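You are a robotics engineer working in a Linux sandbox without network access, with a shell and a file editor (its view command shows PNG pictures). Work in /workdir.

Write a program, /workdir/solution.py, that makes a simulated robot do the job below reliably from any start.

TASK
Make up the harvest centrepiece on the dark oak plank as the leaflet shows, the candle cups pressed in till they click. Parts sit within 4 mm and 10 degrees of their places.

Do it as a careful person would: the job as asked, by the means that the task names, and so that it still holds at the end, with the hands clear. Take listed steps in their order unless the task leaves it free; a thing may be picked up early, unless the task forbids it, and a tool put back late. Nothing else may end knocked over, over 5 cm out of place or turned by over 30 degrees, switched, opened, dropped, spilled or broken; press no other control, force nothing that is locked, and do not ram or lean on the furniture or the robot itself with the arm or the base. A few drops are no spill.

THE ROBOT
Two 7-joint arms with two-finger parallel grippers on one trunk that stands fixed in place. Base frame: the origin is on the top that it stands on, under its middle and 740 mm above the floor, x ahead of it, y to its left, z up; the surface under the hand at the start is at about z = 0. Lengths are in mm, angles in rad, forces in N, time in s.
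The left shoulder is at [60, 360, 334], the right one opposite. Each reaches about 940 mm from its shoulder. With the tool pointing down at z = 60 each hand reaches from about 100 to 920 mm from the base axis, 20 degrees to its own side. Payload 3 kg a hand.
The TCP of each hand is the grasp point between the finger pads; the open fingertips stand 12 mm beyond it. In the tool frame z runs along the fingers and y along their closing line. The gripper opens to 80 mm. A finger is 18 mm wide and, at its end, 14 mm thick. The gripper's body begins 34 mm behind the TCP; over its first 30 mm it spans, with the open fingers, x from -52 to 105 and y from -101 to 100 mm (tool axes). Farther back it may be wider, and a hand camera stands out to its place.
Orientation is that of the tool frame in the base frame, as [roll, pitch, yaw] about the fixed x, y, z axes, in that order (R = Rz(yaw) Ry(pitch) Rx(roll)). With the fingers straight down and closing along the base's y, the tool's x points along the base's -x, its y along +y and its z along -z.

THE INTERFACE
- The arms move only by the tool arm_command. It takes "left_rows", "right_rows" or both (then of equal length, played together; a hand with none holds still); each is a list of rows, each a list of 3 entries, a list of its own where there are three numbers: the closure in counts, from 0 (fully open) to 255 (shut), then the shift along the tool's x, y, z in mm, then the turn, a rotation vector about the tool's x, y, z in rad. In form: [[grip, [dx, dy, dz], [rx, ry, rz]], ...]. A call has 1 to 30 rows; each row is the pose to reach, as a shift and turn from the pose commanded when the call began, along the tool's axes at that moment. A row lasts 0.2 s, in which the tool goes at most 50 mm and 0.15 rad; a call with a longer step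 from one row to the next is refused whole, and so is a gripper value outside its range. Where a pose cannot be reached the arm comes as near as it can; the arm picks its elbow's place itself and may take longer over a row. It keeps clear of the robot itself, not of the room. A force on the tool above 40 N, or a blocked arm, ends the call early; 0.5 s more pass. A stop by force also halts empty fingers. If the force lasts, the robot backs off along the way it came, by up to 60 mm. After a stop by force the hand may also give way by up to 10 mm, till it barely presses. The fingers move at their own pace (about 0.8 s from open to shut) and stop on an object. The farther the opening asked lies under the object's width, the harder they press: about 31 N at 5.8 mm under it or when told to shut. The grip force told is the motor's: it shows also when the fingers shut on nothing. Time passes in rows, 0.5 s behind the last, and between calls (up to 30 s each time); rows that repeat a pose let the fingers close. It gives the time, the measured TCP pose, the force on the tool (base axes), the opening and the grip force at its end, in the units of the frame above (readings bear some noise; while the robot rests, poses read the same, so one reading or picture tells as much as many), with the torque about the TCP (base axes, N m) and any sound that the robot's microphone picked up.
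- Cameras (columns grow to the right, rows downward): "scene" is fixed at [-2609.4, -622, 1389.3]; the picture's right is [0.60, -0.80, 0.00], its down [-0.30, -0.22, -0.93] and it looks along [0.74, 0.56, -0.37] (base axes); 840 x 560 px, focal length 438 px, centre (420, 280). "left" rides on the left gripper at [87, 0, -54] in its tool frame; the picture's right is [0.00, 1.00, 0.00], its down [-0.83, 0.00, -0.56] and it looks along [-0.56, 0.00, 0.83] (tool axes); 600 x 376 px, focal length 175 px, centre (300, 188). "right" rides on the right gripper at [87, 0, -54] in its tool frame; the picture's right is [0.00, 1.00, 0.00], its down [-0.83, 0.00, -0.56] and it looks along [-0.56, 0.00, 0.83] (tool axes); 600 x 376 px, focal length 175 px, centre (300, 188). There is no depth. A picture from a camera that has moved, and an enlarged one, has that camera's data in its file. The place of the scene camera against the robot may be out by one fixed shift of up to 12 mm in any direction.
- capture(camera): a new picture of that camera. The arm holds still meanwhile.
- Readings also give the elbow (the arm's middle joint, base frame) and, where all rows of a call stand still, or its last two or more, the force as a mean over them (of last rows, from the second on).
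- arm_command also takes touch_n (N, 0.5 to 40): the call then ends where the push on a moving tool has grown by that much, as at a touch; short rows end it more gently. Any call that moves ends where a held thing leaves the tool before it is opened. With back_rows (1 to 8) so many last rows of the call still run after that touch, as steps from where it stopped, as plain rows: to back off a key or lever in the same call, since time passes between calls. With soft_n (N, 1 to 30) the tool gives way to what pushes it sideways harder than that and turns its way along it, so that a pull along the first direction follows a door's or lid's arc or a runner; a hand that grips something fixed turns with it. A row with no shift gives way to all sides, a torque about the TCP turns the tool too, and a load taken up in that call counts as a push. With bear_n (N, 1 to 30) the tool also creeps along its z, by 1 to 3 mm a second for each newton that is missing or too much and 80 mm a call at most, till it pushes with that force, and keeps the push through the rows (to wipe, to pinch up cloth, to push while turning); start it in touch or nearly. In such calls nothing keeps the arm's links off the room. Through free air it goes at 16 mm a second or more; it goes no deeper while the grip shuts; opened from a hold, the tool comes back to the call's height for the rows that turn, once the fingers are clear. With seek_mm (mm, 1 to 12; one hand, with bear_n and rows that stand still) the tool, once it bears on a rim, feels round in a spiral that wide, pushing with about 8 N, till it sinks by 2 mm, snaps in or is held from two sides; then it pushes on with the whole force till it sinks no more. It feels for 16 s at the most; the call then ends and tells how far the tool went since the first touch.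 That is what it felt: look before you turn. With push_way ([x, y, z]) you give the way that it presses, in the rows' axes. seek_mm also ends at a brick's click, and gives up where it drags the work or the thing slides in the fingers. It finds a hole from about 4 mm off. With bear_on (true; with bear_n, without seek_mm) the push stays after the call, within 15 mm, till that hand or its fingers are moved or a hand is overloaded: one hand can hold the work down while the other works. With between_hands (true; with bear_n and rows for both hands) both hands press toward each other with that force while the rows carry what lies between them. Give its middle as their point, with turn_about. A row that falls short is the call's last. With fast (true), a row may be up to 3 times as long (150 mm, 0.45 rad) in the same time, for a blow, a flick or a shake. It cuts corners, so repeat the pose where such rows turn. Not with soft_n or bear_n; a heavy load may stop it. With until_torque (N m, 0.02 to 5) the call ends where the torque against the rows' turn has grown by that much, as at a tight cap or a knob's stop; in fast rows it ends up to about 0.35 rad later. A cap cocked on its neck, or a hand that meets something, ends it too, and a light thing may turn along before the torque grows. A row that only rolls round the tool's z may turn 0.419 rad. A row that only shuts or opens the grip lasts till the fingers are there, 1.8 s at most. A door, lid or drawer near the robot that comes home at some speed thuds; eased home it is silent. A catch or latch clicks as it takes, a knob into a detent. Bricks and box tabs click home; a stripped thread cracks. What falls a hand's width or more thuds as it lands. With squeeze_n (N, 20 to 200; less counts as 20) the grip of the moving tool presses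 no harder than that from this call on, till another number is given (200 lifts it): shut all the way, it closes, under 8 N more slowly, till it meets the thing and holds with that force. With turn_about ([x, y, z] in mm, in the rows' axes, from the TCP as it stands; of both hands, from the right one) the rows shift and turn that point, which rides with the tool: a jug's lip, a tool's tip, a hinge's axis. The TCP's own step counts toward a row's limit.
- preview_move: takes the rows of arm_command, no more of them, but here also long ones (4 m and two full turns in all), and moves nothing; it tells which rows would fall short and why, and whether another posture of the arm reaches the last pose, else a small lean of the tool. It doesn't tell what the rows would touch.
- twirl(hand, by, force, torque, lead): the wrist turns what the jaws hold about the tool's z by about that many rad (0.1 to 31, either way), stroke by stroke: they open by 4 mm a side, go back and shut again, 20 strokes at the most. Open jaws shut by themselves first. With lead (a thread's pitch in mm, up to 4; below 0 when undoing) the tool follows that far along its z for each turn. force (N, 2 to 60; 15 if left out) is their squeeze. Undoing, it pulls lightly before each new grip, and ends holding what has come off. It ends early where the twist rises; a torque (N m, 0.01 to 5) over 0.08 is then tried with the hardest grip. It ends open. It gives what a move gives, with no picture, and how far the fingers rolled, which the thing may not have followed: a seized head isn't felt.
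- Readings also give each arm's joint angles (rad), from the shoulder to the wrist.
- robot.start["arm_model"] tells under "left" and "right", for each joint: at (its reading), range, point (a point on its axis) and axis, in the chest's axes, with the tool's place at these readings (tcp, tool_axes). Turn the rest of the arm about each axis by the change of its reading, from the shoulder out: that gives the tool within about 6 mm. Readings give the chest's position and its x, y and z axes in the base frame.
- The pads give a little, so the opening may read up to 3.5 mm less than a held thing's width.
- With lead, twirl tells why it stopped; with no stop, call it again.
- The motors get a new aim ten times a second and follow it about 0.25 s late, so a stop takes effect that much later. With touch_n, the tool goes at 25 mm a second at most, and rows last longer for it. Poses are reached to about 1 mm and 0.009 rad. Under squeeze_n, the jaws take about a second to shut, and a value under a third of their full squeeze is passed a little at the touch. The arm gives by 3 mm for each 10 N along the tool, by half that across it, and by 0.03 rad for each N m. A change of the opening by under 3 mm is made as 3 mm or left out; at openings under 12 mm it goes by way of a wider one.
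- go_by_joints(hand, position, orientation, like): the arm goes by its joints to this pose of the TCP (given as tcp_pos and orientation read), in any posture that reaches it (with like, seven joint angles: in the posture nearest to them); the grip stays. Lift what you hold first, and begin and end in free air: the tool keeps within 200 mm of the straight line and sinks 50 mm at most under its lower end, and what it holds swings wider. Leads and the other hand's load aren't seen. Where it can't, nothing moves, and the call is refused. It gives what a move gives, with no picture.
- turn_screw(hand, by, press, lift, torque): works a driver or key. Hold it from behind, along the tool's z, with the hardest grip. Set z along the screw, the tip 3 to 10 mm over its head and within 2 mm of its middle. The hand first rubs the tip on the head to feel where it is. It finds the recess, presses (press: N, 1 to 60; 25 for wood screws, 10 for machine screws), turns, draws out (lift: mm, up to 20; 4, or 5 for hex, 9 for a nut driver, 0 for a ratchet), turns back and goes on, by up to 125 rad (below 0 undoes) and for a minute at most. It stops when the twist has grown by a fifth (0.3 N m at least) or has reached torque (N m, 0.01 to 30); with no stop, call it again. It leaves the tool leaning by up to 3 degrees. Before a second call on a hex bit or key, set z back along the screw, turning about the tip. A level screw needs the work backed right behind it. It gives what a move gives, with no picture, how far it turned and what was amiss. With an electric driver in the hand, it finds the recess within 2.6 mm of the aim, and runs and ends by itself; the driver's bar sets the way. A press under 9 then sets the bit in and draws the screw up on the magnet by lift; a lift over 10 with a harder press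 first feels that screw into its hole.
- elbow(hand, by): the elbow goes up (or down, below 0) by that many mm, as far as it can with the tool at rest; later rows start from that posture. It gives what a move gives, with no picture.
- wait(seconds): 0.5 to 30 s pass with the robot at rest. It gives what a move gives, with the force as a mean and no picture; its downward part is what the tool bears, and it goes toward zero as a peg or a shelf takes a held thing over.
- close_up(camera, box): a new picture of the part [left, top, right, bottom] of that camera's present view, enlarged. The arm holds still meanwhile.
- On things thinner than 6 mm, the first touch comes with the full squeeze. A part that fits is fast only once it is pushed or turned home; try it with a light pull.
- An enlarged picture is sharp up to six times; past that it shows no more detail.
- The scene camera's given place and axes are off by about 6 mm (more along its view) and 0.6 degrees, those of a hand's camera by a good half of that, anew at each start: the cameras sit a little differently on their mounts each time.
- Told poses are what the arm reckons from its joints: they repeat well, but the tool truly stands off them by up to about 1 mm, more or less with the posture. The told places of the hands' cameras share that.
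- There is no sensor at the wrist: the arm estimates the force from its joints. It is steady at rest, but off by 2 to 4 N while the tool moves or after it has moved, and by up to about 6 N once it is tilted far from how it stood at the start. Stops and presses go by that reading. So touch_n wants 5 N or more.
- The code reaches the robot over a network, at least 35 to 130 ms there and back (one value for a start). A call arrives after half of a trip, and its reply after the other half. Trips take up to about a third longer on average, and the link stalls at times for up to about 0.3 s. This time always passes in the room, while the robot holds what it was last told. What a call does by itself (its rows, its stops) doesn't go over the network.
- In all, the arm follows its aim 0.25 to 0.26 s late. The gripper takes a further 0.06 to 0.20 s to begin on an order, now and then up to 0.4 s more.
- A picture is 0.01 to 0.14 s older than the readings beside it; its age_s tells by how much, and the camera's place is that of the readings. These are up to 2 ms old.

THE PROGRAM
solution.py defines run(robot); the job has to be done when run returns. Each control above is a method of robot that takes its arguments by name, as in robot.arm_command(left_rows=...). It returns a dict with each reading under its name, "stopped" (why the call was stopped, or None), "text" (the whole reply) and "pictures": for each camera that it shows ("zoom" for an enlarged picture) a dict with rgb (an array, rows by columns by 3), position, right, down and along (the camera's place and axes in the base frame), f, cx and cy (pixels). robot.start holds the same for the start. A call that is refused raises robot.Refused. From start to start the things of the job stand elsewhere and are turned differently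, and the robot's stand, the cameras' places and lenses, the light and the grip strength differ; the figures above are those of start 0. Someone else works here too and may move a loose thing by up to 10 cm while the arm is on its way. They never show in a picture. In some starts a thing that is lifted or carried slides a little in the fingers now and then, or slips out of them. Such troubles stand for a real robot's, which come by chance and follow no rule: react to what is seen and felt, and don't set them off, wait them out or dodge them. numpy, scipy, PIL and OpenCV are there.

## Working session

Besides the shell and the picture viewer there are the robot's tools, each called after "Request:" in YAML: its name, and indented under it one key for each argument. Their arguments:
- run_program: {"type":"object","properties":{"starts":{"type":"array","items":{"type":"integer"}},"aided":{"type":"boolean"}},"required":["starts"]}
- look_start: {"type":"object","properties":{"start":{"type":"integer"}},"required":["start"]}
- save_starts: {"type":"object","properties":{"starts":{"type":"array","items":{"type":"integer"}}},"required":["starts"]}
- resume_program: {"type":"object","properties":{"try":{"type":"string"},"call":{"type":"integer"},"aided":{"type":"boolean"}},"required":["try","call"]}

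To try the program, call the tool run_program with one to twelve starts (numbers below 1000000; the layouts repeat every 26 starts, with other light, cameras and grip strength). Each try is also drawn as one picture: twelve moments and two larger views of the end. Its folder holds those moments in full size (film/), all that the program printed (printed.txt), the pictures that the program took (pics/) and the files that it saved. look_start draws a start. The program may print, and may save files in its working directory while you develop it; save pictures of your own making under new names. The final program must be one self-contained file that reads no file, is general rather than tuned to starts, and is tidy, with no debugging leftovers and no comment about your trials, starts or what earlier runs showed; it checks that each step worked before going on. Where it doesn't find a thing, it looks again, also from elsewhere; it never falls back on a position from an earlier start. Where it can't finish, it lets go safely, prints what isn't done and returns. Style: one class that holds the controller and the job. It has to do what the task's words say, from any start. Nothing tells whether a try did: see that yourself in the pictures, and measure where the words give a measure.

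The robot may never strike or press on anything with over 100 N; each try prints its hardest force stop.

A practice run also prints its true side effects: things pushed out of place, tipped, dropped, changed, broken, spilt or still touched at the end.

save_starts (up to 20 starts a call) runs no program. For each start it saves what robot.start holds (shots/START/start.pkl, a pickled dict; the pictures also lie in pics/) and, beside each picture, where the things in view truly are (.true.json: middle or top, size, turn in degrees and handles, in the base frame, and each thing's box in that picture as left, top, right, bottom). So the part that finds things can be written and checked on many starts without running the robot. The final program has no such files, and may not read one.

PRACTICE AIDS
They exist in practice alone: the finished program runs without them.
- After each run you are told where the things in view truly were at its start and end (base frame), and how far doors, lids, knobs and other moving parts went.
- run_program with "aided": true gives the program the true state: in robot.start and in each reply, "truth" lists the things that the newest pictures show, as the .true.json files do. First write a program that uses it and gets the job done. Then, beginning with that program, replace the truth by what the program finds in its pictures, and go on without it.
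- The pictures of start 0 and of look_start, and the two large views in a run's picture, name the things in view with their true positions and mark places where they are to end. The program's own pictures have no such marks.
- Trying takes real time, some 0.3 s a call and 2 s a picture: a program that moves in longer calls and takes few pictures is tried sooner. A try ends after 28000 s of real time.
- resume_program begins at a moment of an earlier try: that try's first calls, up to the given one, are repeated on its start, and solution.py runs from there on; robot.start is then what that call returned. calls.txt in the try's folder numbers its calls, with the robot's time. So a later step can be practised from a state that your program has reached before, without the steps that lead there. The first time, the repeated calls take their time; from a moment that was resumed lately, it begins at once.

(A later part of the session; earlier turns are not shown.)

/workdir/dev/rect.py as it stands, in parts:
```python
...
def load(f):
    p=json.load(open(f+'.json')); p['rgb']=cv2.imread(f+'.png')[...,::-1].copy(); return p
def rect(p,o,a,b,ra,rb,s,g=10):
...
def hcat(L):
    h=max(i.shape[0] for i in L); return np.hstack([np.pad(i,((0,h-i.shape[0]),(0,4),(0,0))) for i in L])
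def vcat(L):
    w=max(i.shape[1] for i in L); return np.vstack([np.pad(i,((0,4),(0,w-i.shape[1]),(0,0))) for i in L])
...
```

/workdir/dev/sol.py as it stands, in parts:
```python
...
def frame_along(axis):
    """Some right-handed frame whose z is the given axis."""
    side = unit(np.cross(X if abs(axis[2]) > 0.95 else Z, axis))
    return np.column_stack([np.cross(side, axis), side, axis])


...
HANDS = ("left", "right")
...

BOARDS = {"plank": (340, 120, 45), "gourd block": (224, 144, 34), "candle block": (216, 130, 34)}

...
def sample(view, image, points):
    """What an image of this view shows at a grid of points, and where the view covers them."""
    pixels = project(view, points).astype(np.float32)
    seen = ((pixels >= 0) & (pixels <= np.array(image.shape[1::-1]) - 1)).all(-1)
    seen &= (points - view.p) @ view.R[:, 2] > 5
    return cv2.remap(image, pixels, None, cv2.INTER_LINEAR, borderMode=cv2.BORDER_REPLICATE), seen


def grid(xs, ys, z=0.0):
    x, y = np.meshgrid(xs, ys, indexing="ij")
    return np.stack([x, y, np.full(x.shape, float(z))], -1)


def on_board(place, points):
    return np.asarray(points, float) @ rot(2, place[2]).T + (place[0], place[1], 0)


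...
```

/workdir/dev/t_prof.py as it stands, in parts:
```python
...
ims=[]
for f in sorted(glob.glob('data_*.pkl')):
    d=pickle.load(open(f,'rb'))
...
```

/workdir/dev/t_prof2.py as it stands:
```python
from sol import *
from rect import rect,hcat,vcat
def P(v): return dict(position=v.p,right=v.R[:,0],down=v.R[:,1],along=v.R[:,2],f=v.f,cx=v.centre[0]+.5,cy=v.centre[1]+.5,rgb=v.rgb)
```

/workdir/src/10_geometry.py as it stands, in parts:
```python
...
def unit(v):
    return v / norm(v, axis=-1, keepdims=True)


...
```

```bash
cd /workdir; sed 's/  */ /g; s/None \[\]//; s/None \[.stops so.*//; s/\[[-0-9.]*, [-0-9.]*, [-0-9.]*\] open/o/' runs/014*/log.txt | cut -c7-200 | awk '!/push -|SWING|lifted|eased| down/' | sed -E '/push/s/ o .*//'
```

```text
above [361.1 60. 96.3] [-2.14 0.95 0.52] o 14.6 27.1 
push 0.4 [361.1 60.2 90.6] [-2.61 0.88 0.78]
push 1.6 [361.2 60. 89.4] [-1.59 -0.12 5.73]
push 1.8 [361.3 60.8 89.2] [-2.27 0.24 13.86]
open [360.9 60.4 89.1] [-2.41 0.74 -0.45] o 27.6 0.0 
[]
shut [432.7 524.9 132. ] [-0.44 -0.63 -0.6 ] o 21.1 27.0 
above [359.7 125.8 199.2] [ 0.02 -0.31 -2.04] o 21.1 27.1 
push 1.1 [360. 125.9 193.9] [ 0.94 -0.28 -1.86]
push 4.2 [360.1 125.5 190.8] [ 1.38 -0.04 -1.48]
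push 7.3 [360.1 125.4 187.7] [ 0.42 -0.96 -0.68]
push 10.2 [359.9 125.5 184.8] [-0.21 -1.14 -0.36]
push 13.0 [360.1 125.6 182. ] [-1.14 -0.87 -1.48]
push 16.2 [360.1 125.4 178.8] [-0.49 -0.57 -0.87]
push 18.8 [360.1 125.2 176.2] [ 0.51 0.11 -0.82]
push 19.8 [360.4 125.6 175.2] [-1.28 -0.3 4.7 ]
push 19.8 [360.7 125.2 175.2] [-3.03 -0.43 11.23]
open [360.3 125.1 175.2] [-0.5 -0.71 -2.41] o 33.1 0.1 
[{'name': 'tall candle', 'centre': [361.0, 125.0, 126.0], 'size': [21.0, 21.0, 150.0], 'yaw': -90.0, 'tilt': 0, 'foot_top_z': [51.0, 201.0]}, {'name': 'candle cup', 'centre': [360.0, 126.0, 50.0
shut [403.4 454.4 92.3] [ 0.36 0.29 -1.55] o 21.1 26.6 
 above [358.6 256. 160.2] [-0.35 -0.33 -2.03] o 21.1 27.1 
 push 0.3 [359.4 256. 154.7] [ 0.18 -0.21 -1.91]
 push 3.2 [359.3 255.9 151.8] [ 0.45 0.34 -0.62]
 push 6.3 [359.5 255.8 148.7] [ 0.96 0.15 -2.04]
 push 9.4 [359.6 255.6 145.6] [ 0.2 0.01 -1.1 ]
 push 12.3 [359.5 255.7 142.7] [ 0.52 -0.4 -1.47]
 push 15.6 [359.3 255.8 139.4] [-0.24 -1.11 -1.5 ]
 push 18.1 [359.3 255.7 136.9] [ 0.31 -0.86 -0.8 ]
 push 20.1 [359.5 255.4 134.9] [-0.66 0.2 2.62]
 push 20.1 [359.7 255.3 134.9] [-1.59 1.52 10.67]
 open [359.5 255.3 134.8] [-0.49 0.28 -0.07] o 33.1 0.0 
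 [{'name': 'short candle', 'centre': [359.0, 256.0, 106.0], 'size': [21.0, 21.0, 110.0], 'yaw': 1.0, 'tilt': 0, 'foot_top_z': [51.0, 161.0]}, {'name': 'candle cup', 'centre': [359.0, 256.0, 50.0
 shut [208.3 -7.3 35.2] [-1.8 -0.84 0.86] o 42.6 26.0 
 above [302.3 166.8 84.9] [ 1.21 -0.71 -0.42] o 42.6 25.6 
 push 0.5 [302.7 166.4 79.5] [ 1.08 -0.1 0.47]
 push 3.6 [302.9 166.4 76.4] [0.48 0.3 0.61]
 push 6.6 [302.9 166.6 73.4] [ 1.12 -0.04 -0.14]
 push 9.8 [303.1 166.7 70.2] [-0.28 -0.66 0.5 ]
 push 12.6 [303.1 167. 67.4] [0.14 0.37 1.15]
 push 15.5 [303.1 166.6 64.5] [-0.88 0.4 0.9 ]
 push 18.6 [303.1 167.1 61.4] [-1.62 0.65 0.43]
 push 20.3 [303.1 166.9 59.7] [-1.86 0.36 2.73]
 push 20.4 [303.2 166.9 59.6] [-2.48 -3.17 10.51]
 open [302.9 166.7 59.7] [-1.9 0.48 0.78] o 59.5 0.0 
 [{'name': 'orange gourd', 'centre': [302.0, 167.0, 51.0], 'size': [47.0, 47.0, 57.0], 'yaw': -73.0, 'tilt': 0, 'foot_top_z': [23.0, 80.0]}]
 shut [206.2 -80.2 35.9] [-0.99 -0.17 0.16] o 38.4 22.9 
 above [302.9 0.1 87.1] [-1.49 -0.32 0.45] o 38.2 21.9 
 push 1.2 [303.1 0.1 80.8] [-1.67 -0.34 1.14]
 push 3.9 [303.5 0.3 78.1] [-1.68 -0.59 1.2 ]
 push 7.3 [303.4 0.1 74.7] [-2.18 -0.43 0.67]
 push 10.3 [303.5 0.3 71.7] [-1.6 0.21 -0.06]
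 push 12.9 [303.3 -0. 69.1] [-2.17 0.56 -0.54]
 push 16.0 [303.5 0.3 66. ] [-0.47 1. 0.58]
 push 19.3 [303.4 0.2 62.7] [-0.67 0.62 0.31]
 push 21.7 [303.4 0.4 60.3] [-0.29 0.71 0.01]
 push 22.4 [303.5 0.4 59.6] [0.27 0.16 8.85]
 push 22.4 [303.4 0.5 59.6] [ 0.02 -2.04 19.35]
 open [303.2 0.3 59.6] [0.18 1.19 1.14] o 59.3 0.1 
 [{'name': 'striped gourd', 'centre': [303.0, 0.0, 54.0], 'size': [46.0, 46.0, 62.0], 'yaw': -67.0, 'tilt': 0, 'foot_top_z': [23.0, 85.0]}]
```

```bash
cd /workdir/dev; cat >> t_prof2.py <<'EOF'
ims=[]
D=pickle.load(open('../runs/011_start24/data.pkl','rb'))[1:]+pickle.load(open('../runs/014_start24/data.pkl','rb'))
B={'cup':33,'posy':46,'tall':124,'short':84,'orange':35,'striped':36}
for n,vs in D:
    for v,(p,R) in vs[:2 if n in('orange','striped') else 1]:
        a=unit(np.cross(p-v.p,Z)); h={'cup':50,'posy':75,'tall':40,'short':40}.get(n,70)
        if n!='short': ims.append(rect(P(v),p-Z*B[n],a,Z,(-30,30),(-6,h),7,5))
v,(p,R)=D[3][1][0]; ims.append(rect(P(v),p-Z*84,unit(np.cross(p-v.p,Z)),Z,(-30,30),(70,125),7,5))
cv2.imwrite('../v/a.png',vcat([hcat(ims[:4]),hcat(ims[4:])])[...,::-1])
EOF
python3 t_prof2.py; grep -E "striped down" -A3 ../runs/014*/log.txt | cut -c1-200
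```

```text
[ 206] striped down [206.  -80.1  35.9] [-0.9 -0.3  0.3] [-0.29, 0.11, 0.05] open 63.5 0.2 None ['stops so far: 1, the hardest at 42 N']
[ 207] shut [206.2 -80.2  35.9] [-0.99 -0.17  0.16] [-0.29, 0.1, 0.04] open 38.4 22.9 None ['stops so far: 1, the hardest at 42 N']
[ 210] lifted [206.1 -79.4 156.2] [0.1 0.9 0.5] [-0.24, 0.26, 0.06] open 38.4 21.8 None ['stops so far: 1, the hardest at 42 N']
[ 226] SWING left None None [-0.27 -1.29  0.33  2.68  1.7   0.35 -0.84] [ 0.5   0.13 -0.16 -0.02 -0.14 -0.43 -0.07]
```

View /workdir/v/a.png

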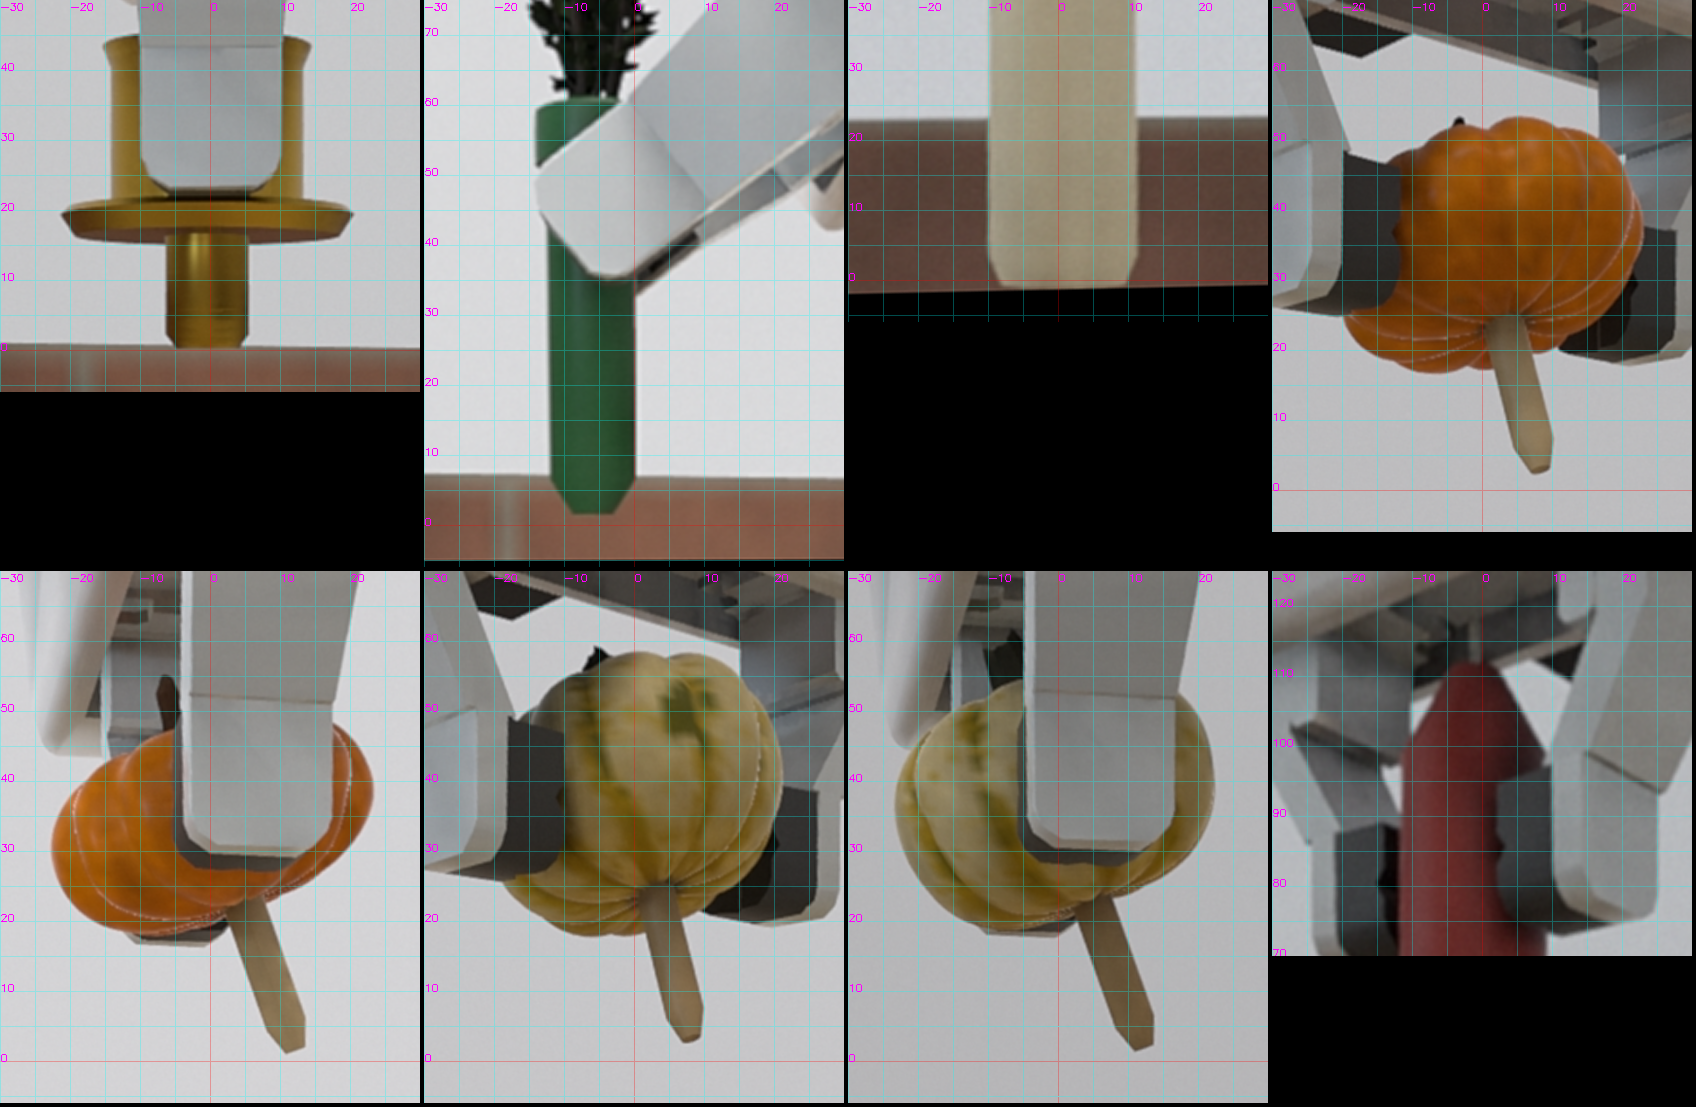

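```bash
cd /workdir/dev; cat > t_col.py <<'EOF'
from sol import *
import glob,collections
def feat(rgb):
    l=np.log(cv2.GaussianBlur(rgb.astype(np.float32),(0,0),1)+6); return np.stack([l[...,0]-l[...,1],l[...,1]-l[...,2],l[...,1]],-1)
K=collections.defaultdict(list)
for f in sorted(glob.glob('data_*.pkl')):
    d=pickle.load(open(f,'rb')); tab={'left':[],'right':[]}
    for t,vs in d['V']:
        if 'candle' in t['name'] and 'cup' not in t['name']: continue
        for v in vs: tab[v.hand].append(np.median(feat(v.rgb).reshape(-1,3),0))
    T={h:np.median(tab[h],0) for h in HANDS}
    print(f,*[(T[h],1.48*np.median(abs(tab[h]-T[h]),0),np.median(feat(d['S'][len(d['S'])//2-1 if h=='left' else -1].rgb).reshape(-1,3),0)) for h in HANDS])
    for t,vs in d['V']:
        for v in vs:
            c=np.array(t['centre']); F=frame_along(unit(v.p-c)); n=t['name']
            if 'gourd' in n: c=c+Z*6*np.cos(np.radians(t['tilt']))
            r={'heather posy':50}.get(n,6 if n.endswith('candle') else 12); o=np.linspace(-r,r,14 if r<50 else 60)
            K[n].append((sample(v,feat(v.rgb),grid(o,o)@F.T+c)[0]-T[v.hand]).reshape(-1,3))
    for t in d['T']:
        if t['name'] in('oak plank','gourd block','candle block'):
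            for v in d['S']:
                g=on_board([*t['centre'][:2],np.radians(t['yaw'])],grid(np.linspace(-90,90,15),np.linspace(-50,10,9),t['size'][2]))
                s,ok=sample(v,feat(v.rgb),g); K[t['name']].append(s[ok]-T[v.hand])
col={'candle cup':(200,160,0),'heather posy':(0,200,0),'white gourd':(0,0,255),'orange gourd':(255,80,0),'green gourd':(0,90,90),'striped gourd':(255,0,255),'short candle':(255,0,0),'tall candle':(0,200,255),'oak plank':(0,0,0),'gourd block':(150,150,150),'candle block':(150,150,150)}
im=np.full((700,1700,3),255,np.uint8)
for x in np.arange(-1,2.6,.2): 
    cv2.line(im,(int(300+x*300),0),(int(300+x*300),700),(230,230,230)); cv2.line(im,(0,int(500-x*250)),(1700,int(500-x*250)),(230,230,230)); cv2.putText(im,'%.1f'%x,(int(300+x*300),695),0,.35,(0,0,0));cv2.putText(im,'%.1f'%x,(0,int(500-x*250)),0,.35,(0,0,0))
for n in sorted(K,key=lambda n:n!='heather posy'):
    a=np.vstack(K[n]); print(n,*np.percentile(a,[3,50,97],axis=0).T); a=a[np.random.rand(len(a))<(6000 if 'posy' not in n else 60000)/len(a)]
    im[np.clip(500-a[:,1]*250,0,699).astype(int),np.clip(300+a[:,0]*300,0,899).astype(int)]=col[n]
    im[np.clip(500-a[:,1]*250,0,699).astype(int),np.clip(1500+a[:,2]*200,900,1699).astype(int)]=col[n]
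cv2.imwrite('../v/a.png',im[...,::-1])
EOF
python3 t_col.py | sed 's/array//g; s/  */ /g'
```

```text
data_12.pkl (([0.03, 0.16, 4.82], dtype=float32), ([0. , 0.02, 0.17], dtype=float32), ([0.03, 0.16, 5.01], dtype=float32)) (([0.05, 0.17, 4.9 ], dtype=float32), ([0. , 0. , 0.11], dtype=float32), ([0.05, 0.17, 4.91], dtype=float32))
data_24.pkl (([0.07, 0.18, 4.93], dtype=float32), ([0.01, 0.01, 0.03], dtype=float32), ([0.08, 0.19, 4.92], dtype=float32)) (([0.07, 0.18, 4.93], dtype=float32), ([0. , 0.01, 0.1 ], dtype=float32), ([0.06, 0.18, 5. ], dtype=float32))
data_29.pkl (([0.07, 0.17, 5.08], dtype=float32), ([0.01, 0. , 0.08], dtype=float32), ([0.07, 0.17, 5.08], dtype=float32)) (([0.06, 0.15, 5.01], dtype=float32), ([0.01, 0.01, 0.07], dtype=float32), ([0.05, 0.15, 5.1 ], dtype=float32))
data_33.pkl (([0.05, 0.19, 4.85], dtype=float32), ([0.01, 0.01, 0.13], dtype=float32), ([0.05, 0.18, 4.99], dtype=float32)) (([0.05, 0.16, 5. ], dtype=float32), ([0. , 0.01, 0.06], dtype=float32), ([0.04, 0.15, 5.1 ], dtype=float32))
data_36.pkl (([0.12, 0.2 , 4.95], dtype=float32), ([0. , 0.01, 0.16], dtype=float32), ([0.12, 0.2 , 4.92], dtype=float32)) (([0.06, 0.17, 5.04], dtype=float32), ([0. , 0. , 0.09], dtype=float32), ([0.06, 0.17, 5. ], dtype=float32))
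data_39.pkl (([0.06, 0.17, 5. ], dtype=float32), ([0. , 0. , 0.08], dtype=float32), ([0.06, 0.16, 4.99], dtype=float32)) (([0.03, 0.16, 5.11], dtype=float32), ([0.01, 0.01, 0.06], dtype=float32), ([0.02, 0.15, 5.02], dtype=float32))
data_44.pkl (([0.04, 0.17, 4.94], dtype=float32), ([0. , 0.01, 0.09], dtype=float32), ([0.04, 0.17, 5.02], dtype=float32)) (([0.09, 0.2 , 4.89], dtype=float32), ([0.01, 0.01, 0.11], dtype=float32), ([0.09, 0.19, 4.93], dtype=float32))
data_46.pkl (([0.02, 0.14, 4.92], dtype=float32), ([0.01, 0.01, 0.08], dtype=float32), ([0.02, 0.14, 4.96], dtype=float32)) (([0.06, 0.25, 4.92], dtype=float32), ([0. , 0. , 0.05], dtype=float32), ([0.05, 0.25, 5.01], dtype=float32))
data_48.pkl (([0.07, 0.17, 4.92], dtype=float32), ([0. , 0. , 0.04], dtype=float32), ([0.07, 0.16, 4.99], dtype=float32)) (([0.09, 0.2 , 4.99], dtype=float32), ([0.01, 0.01, 0.1 ], dtype=float32), ([0.07, 0.19, 5.04], dtype=float32))
data_49.pkl (([-0.03, 0.12, 5.04], dtype=float32), ([0. , 0. , 0.09], dtype=float32), ([-0.03, 0.11, 5.07], dtype=float32)) (([0.08, 0.18, 5.03], dtype=float32), ([0.01, 0.01, 0.06], dtype=float32), ([0.07, 0.18, 5.01], dtype=float32))
heather posy [-0.5 -0. 0.57] [-0.61 -0. 0.23] [-1.59 -0.04 0.26]
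short candle [0.75 0.87 0.95] [-0.02 0.04 0.09] [-1.35 -1.2 -0.99]
tall candle [-0.04 0.02 0.04] [-0.06 -0. 0.05] [-0.22 0.01 0.3 ]
striped gourd [-0. 0.05 0.14] [0.07 0.22 1.02] [-1.08 0.02 0.3 ]
candle cup [0.13 0.32 0.63] [0.44 1.26 2.02] [-1.51 -0.64 0.02]
white gourd [-0.07 -0.06 0.02] [-0.14 -0.12 0.24] [-0.56 0.23 0.42]
orange gourd [0.27 0.46 0.51] [0.16 1.21 1.9 ] [-1.16 -0.28 -0.05]
green gourd [-0.24 -0.18 0.04] [-0.14 -0.05 0.12] [-1.32 -0.82 -0.25]
corner post [0.08 0.13 0.21] [0.06 0.13 0.18] [-1.46 -0.52 -0.05]Traceback (most recent call last):
  File "/workdir/dev/t_col.py", line 30, in <module>
    im[np.clip(500-a[:,1]*250,0,699).astype(int),np.clip(300+a[:,0]*300,0,899).astype(int)]=col[n]
                                                                                            ~~~^^^
KeyError: 'corner post'
```

View /workdir/v/a.png

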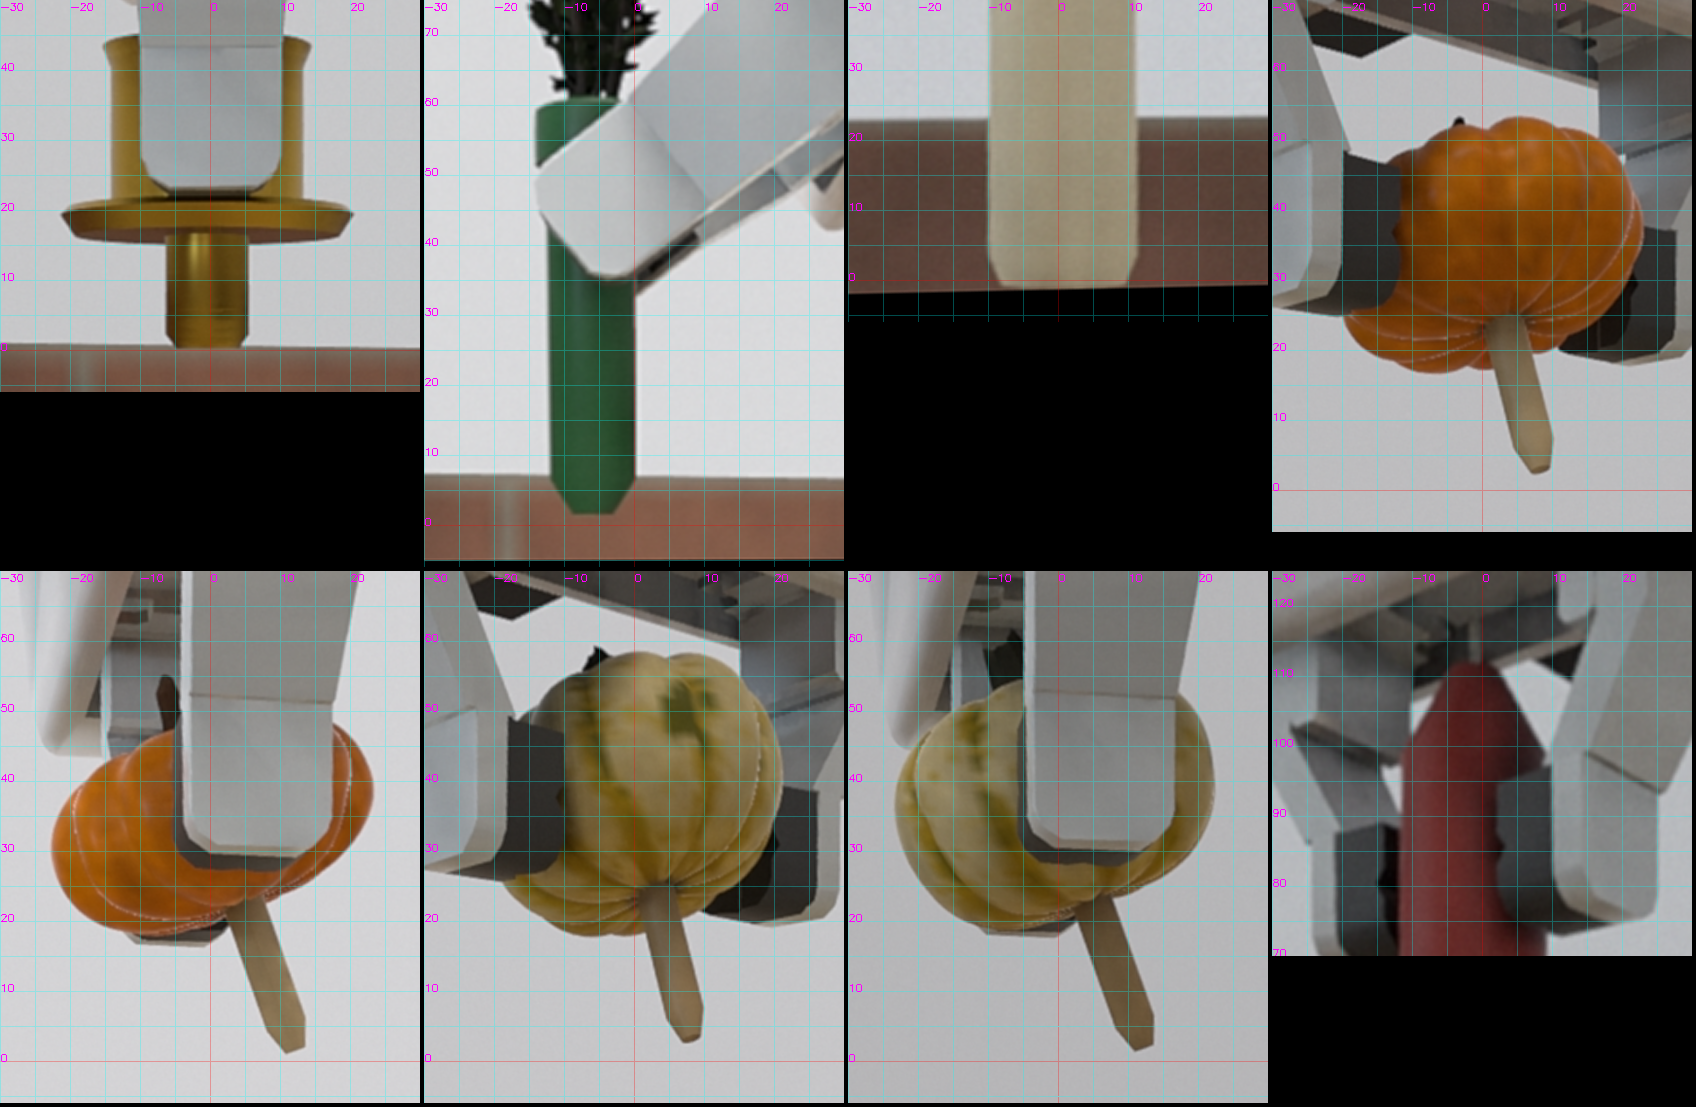

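```bash
cd /workdir; ls; ls dev src; cat dev/build.sh dev/dbg.py; cat src/10_geometry.py
```

```text
dev
pics
runs
shots
solution.py
src
start0
truths.txt
v
dev:
base.py
build.sh
collect.py
data_12.pkl
data_24.pkl
data_29.pkl
data_33.pkl
data_36.pkl
data_39.pkl
data_44.pkl
data_46.pkl
data_48.pkl
data_49.pkl
dbg.py
ex.py
exp1.py
exp2.py
kin.py
leaf.py
mont.py
rect.py
show.py
sol.py
t2.py
t3.py
t_col.py
t_holes.py
t_prof.py
t_prof2.py

src:
10_geometry.py
20_things.py
30_vision.py
40_motion.py
cd /workdir; cat dev/dbg.py src/*.py > solution.py; cp solution.py dev/sol.py; for f in "$@"; do cat $f >> solution.py; done
import sys, time, pickle
import numpy as np
np.set_printoptions(precision=2, suppress=True, linewidth=200)
_T0 = time.time(); _N = [0]
def dbg(*a):
    print("[%4d]" % (time.time() - _T0), *[round(float(v), 2) if isinstance(v, (float, np.floating)) else v for v in a], file=open("log.txt", "a"), flush=True)
def dump(name, obj):
    _N[0] += 1
    pickle.dump(obj, open("d%03d_%s.pkl" % (_N[0], name), "wb"))
    return _N[0]
import itertools
from types import SimpleNamespace

import cv2
import numpy as np
from scipy.optimize import least_squares, minimize
from scipy.spatial.transform import Rotation

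# ---------------------------------------------------------------- geometry (mm, rad)

X, Y, Z = np.eye(3)
DOWN = np.diag([-1.0, 1.0, -1.0])
norm = np.linalg.norm


def unit(v):
    return v / norm(v, axis=-1, keepdims=True)


def rot(axis, angle):
    """Rotation matrices about the x, y or z axis (0, 1, 2)."""
    angle = np.asarray(angle, float)
    i, j = (axis + 1) % 3, (axis + 2) % 3
    R = np.zeros(angle.shape + (3, 3))
    R[..., axis, axis] = 1
    R[..., i, i] = R[..., j, j] = np.cos(angle)
    R[..., j, i] = np.sin(angle)
    R[..., i, j] = -np.sin(angle)
    return R


def turn(vector):
    return Rotation.from_rotvec(vector).as_matrix()


def frame_along(axis):
    """Some right-handed frame whose z is the given axis."""
    side = unit(np.cross(X if abs(axis[2]) > 0.95 else Z, axis))
    return np.column_stack([np.cross(side, axis), side, axis])


def degrees_between(a, b):
    return np.degrees(np.arccos(np.clip(np.sum(unit(a) * unit(b), axis=-1), -1, 1)))


def roll_pitch_yaw(R):
    yaw = np.arctan2(R[1, 0], R[0, 0])
    rest = rot(2, -yaw) @ R
    return np.array([np.arctan2(-rest[1, 2], rest[1, 1]), np.arctan2(-rest[2, 0], rest[0, 0]), yaw]).tolist()


def tool_axes(yaw, pitch=0.0):
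    """The tool pointing down, then leant away from its camera and yawed (degrees)."""
    return rot(2, np.radians(yaw)) @ rot(1, -np.radians(pitch)) @ DOWN


def solid(centre, half, axes=np.eye(3), rounding=0.0):
    """A box (three half sizes) or a cylinder (radius, half height) with rounded edges."""
    return SimpleNamespace(centre=np.asarray(centre, float), axes=axes, rounding=rounding,
                           half=np.asarray(half, float) - rounding)


def distance_to(body, points):
    local = np.abs((points - body.centre) @ body.axes)
    if len(body.half) == 2:
        local = np.stack([np.hypot(local[..., 0], local[..., 1]), local[..., 2]], -1)
    over = np.moveaxis(local - body.half, -1, 0).copy()
    outside = np.sqrt((np.maximum(over, 0) ** 2).sum(0))
    return outside + np.minimum(over.max(0), 0) - body.rounding


def clearance(balls, solids):
    """The least gap between each set of balls (..., n, xyzr) and the solids."""
    gap = np.full(balls.shape[:-2], 200.0)
    flat = balls.reshape(-1, 4)
    middle = (flat[:, :3].min(0) + flat[:, :3].max(0)) / 2
    reach = (norm(flat[:, :3] - middle, axis=1) + flat[:, 3]).max()
    for body in solids:
        if distance_to(body, middle) - reach < gap.max():
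            gaps = distance_to(body, flat[:, :3]) - flat[:, 3]
            gap = np.minimum(gap, gaps.reshape(balls.shape[:-1]).min(-1))
    return gap


def gap_between(a, b):
    """The least gap between two sets of balls."""
    pa, pb = a[..., :3], np.swapaxes(b[..., :3], -1, -2)
    square = (pa ** 2).sum(-1, keepdims=True) + (pb ** 2).sum(-2, keepdims=True) - 2 * pa @ pb
    return (np.sqrt(np.abs(square)) - a[..., 3:] - b[..., None, :, 3]).min((-1, -2))


def carried(balls, p, R):
    """Balls given in a frame (or in many), in the base frame."""
    centres = balls[:, :3] @ np.swapaxes(R, -1, -2) + np.asarray(p)[..., None, :]
    return np.concatenate([centres, np.broadcast_to(balls[:, 3:], centres.shape[:-1] + (1,))], -1)


# ---------------------------------------------------------------- the robot's build

HANDS = ("left", "right")
OTHER = {"left": "right", "right": "left"}
SIDE = {"left": 1, "right": -1}
LIMITS = np.array([[-2.862, 2.862], [-1.727, 1.727], [-2.862, 2.862], [0.105, 3.036],
                   [-2.862, 2.862], [-0.575, 3.124], [-3.647, 2.076]])
UPPER_ARM = np.array([82.5, 0, 316])
FOREARM = np.array([-82.5, 0, 384])
WRIST = np.array([-88.0, 0, 207])
REST = np.array([-0.8, -0.6, 0.0, 2.2, 0.0, 1.55, -0.8])

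# Balls that cover the links of the right arm, each in its joint's frame; the left is its mirror image.
LINK_BALLS = [np.array(balls, float) for balls in (
    [(0, 0, -290, 75), (0, 0, -220, 62), (0, 0, -150, 62), (0, -35, -75, 64), (0, -60, 0, 68), (0, 60, 0, 68)],
    [(0, 35, 75, 64), (0, 0, 140, 60), (0, 0, 195, 58)],
    [(0, 0, 245, 60), (45, 35, 285, 60), (82.5, 55, 316, 60)],
    [(0, -55, 0, 60), (-45, -35, 35, 60), (-82.5, 0, 85, 60)],
    [(0, 0, -255, 58), (0, 15, -205, 60), (0, 65, -150, 44), (0, 80, -100, 42), (0, 80, -50, 46), (0, 72, 0, 58)],
    [(0, -10, 0, 54), (-45, 0, 0, 52), (-88, 0, -42, 50), (-88, 0, 0, 50), (-88, 0, 40, 48)])]
BENCH = solid((0, 0, -500), (3000, 3000, 500))
WALL = solid((1280, 0, 0), (500, 3000, 3000))
MAST = [solid((40, 0, 30), (50, 30)), solid((0, 0, 80), (85, 28, 30)),
        solid((-50, 0, 500), (40, 28, 450), rot(1, -0.14))]


def shoulder(hand):
    return np.array([60.0, 360.0 * SIDE[hand], 334.0])


def mirror(hand):
    return np.array([-SIDE[hand], 1] * 3 + [-SIDE[hand]])


def joint_frames(hand, q):
    """Origin and axes of the frame behind each joint; the last one is the tool's."""
    q = np.asarray(q) * mirror(hand)
    p, R, frames = shoulder(hand), np.eye(3), []
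    for i in range(7):
        p = p + R @ {3: UPPER_ARM, 4: FOREARM, 6: WRIST}.get(i, np.zeros(3))
        R = R @ rot(1 if i % 2 else 2, q[..., i])
        frames.append((p, R))
    return frames


def postures(hand, p, R, rolls=None, spare=0.08):
    """All joint angles that give a tool pose, for a range of angles of the last joint."""
    q7 = (np.linspace(*LIMITS[6], 90) if rolls is None else rolls) * mirror(hand)[6]
    R6 = R @ rot(2, -q7)
    reach = p - R6 @ WRIST - shoulder(hand)
    a, b = norm(UPPER_ARM), norm(FOREARM)
    found = []
    with np.errstate(invalid="ignore", divide="ignore"):
        q4 = (np.radians(degrees_between(UPPER_ARM, FOREARM))
              + np.arccos(((reach ** 2).sum(-1) - a * a - b * b) / (2 * a * b)))
        v = rot(1, -q4) @ UPPER_ARM + FOREARM
        w = np.einsum("nji,nj->ni", R6, reach)
        twist = np.arcsin(-w[:, 1] / v[:, 0])
        for q5 in (twist, np.pi - twist):
            q6 = np.arctan2(np.cos(q5) * v[:, 0], v[:, 2]) - np.arctan2(w[:, 0], w[:, 2])
            S = R6 @ rot(1, -q6) @ rot(2, -q5) @ rot(1, -q4)
            for k in (1, -1):
                found.append(np.stack([np.arctan2(k * S[:, 1, 2], k * S[:, 0, 2]), k * np.arccos(S[:, 2, 2]),
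                                       np.arctan2(k * S[:, 2, 1], -k * S[:, 2, 0]), q4, q5, q6, q7], -1))
        middle = LIMITS.mean(1)
        q = (np.concatenate(found) * mirror(hand) - middle + np.pi) % (2 * np.pi) - np.pi + middle
        return q[joint_room(q).min(-1) > spare]


def joint_room(q):
    return np.minimum(q - LIMITS[:, 0], LIMITS[:, 1] - q)


def follow(hand, q, shift):
    """The postures into which a straight shift of the tool leads, and by how much each misses."""
    start, R = joint_frames(hand, q)[-1]
    steps = int(norm(shift) / 30) + 1
    for k in range(1, steps + 3):
        frames = joint_frames(hand, q)
        p, now = frames[-1]
        axes = [F[..., 1 if i % 2 else 2] * mirror(hand)[i] for i, (_, F) in enumerate(frames)]
        J = np.stack([np.concatenate([np.cross(a, p - o) / 300, a], -1) for a, (o, _) in zip(axes, frames)], -1)
        miss = start + shift * min(1, k / steps) - p
        error = np.concatenate([miss / 300, np.cross(now, R, axis=-2).sum(-1) / 2], -1)
        Jt = np.swapaxes(J, -1, -2)
        q = q + (Jt @ np.linalg.solve(J @ Jt + 1e-3 * np.eye(6), error[..., None]))[..., 0]
    return q, norm(miss, axis=-1)


def awkwardness(hand, q):
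    """Low for postures with the elbow high, the arm unwound and the joints far from their ends."""
    elbow = joint_frames(hand, q)[3][0]
    return (6 * (np.maximum(0.45 - joint_room(q), 0) ** 2).sum(-1) + (660 - elbow[..., 2]) / 250
            + 0.12 * (q[..., 0] ** 2 + 2 * q[..., 2] ** 2 + q[..., 4] ** 2) + 4 * np.maximum(1.0 - q[..., 3], 0))


def finger_balls(opening):
    balls = [(x, y, z, 3) for x in (-6, 0, 6) for y in (3, 11) for z in (9, 3, -3)]
    balls += [(x, y, z, 4) for x in (-6.5, 6.5) for z, outer in ((-10, 14), (-17, 18), (-24, 22), (-31, 22))
              for y in (6, outer)]
    one = np.array(balls, float) + (0, opening / 2, 0, 0)
    return np.vstack([one, one * (1, -1, 1, 1)])


def palm_balls():
    """The gripper's body, the box on its back, the camera on its stalk and the last link."""
    balls = [(x, y, -42, 8) for x in (-9, 9) for y in np.linspace(-93, 93, 17)]
    balls += [(0, y, z, r) for z, r in ((-62, 22), (-84, 25), (-106, 24)) for y in np.linspace(-82, 82, 9)]
    balls += [(-46, y, z, 6) for y in (-10, 0, 10) for z in (-50, -60, -70, -80)]
    balls += [(x, y, z, 6) for x, z in ((80, -62), (90, -55), (100, -72), (90, -79)) for y in (-10, 10)]
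    balls += [(-32, 0, -58, 15), (90, 0, -67, 16), (70, 0, -78, 9), (55, 0, -84, 9), (40, 0, -90, 9),
              (0, 0, -95, 34), (0, 0, -135, 50), (0, 62, -132, 30), (0, -62, -132, 30)]
    return np.array(balls, float)


PALM = palm_balls()


def link_balls(hand, q):
    frames = joint_frames(hand, q)
    return np.concatenate([carried(balls * (1, -SIDE[hand], 1, 1), p, R)
                           for balls, (p, R) in zip(LINK_BALLS, frames)], -2)
```

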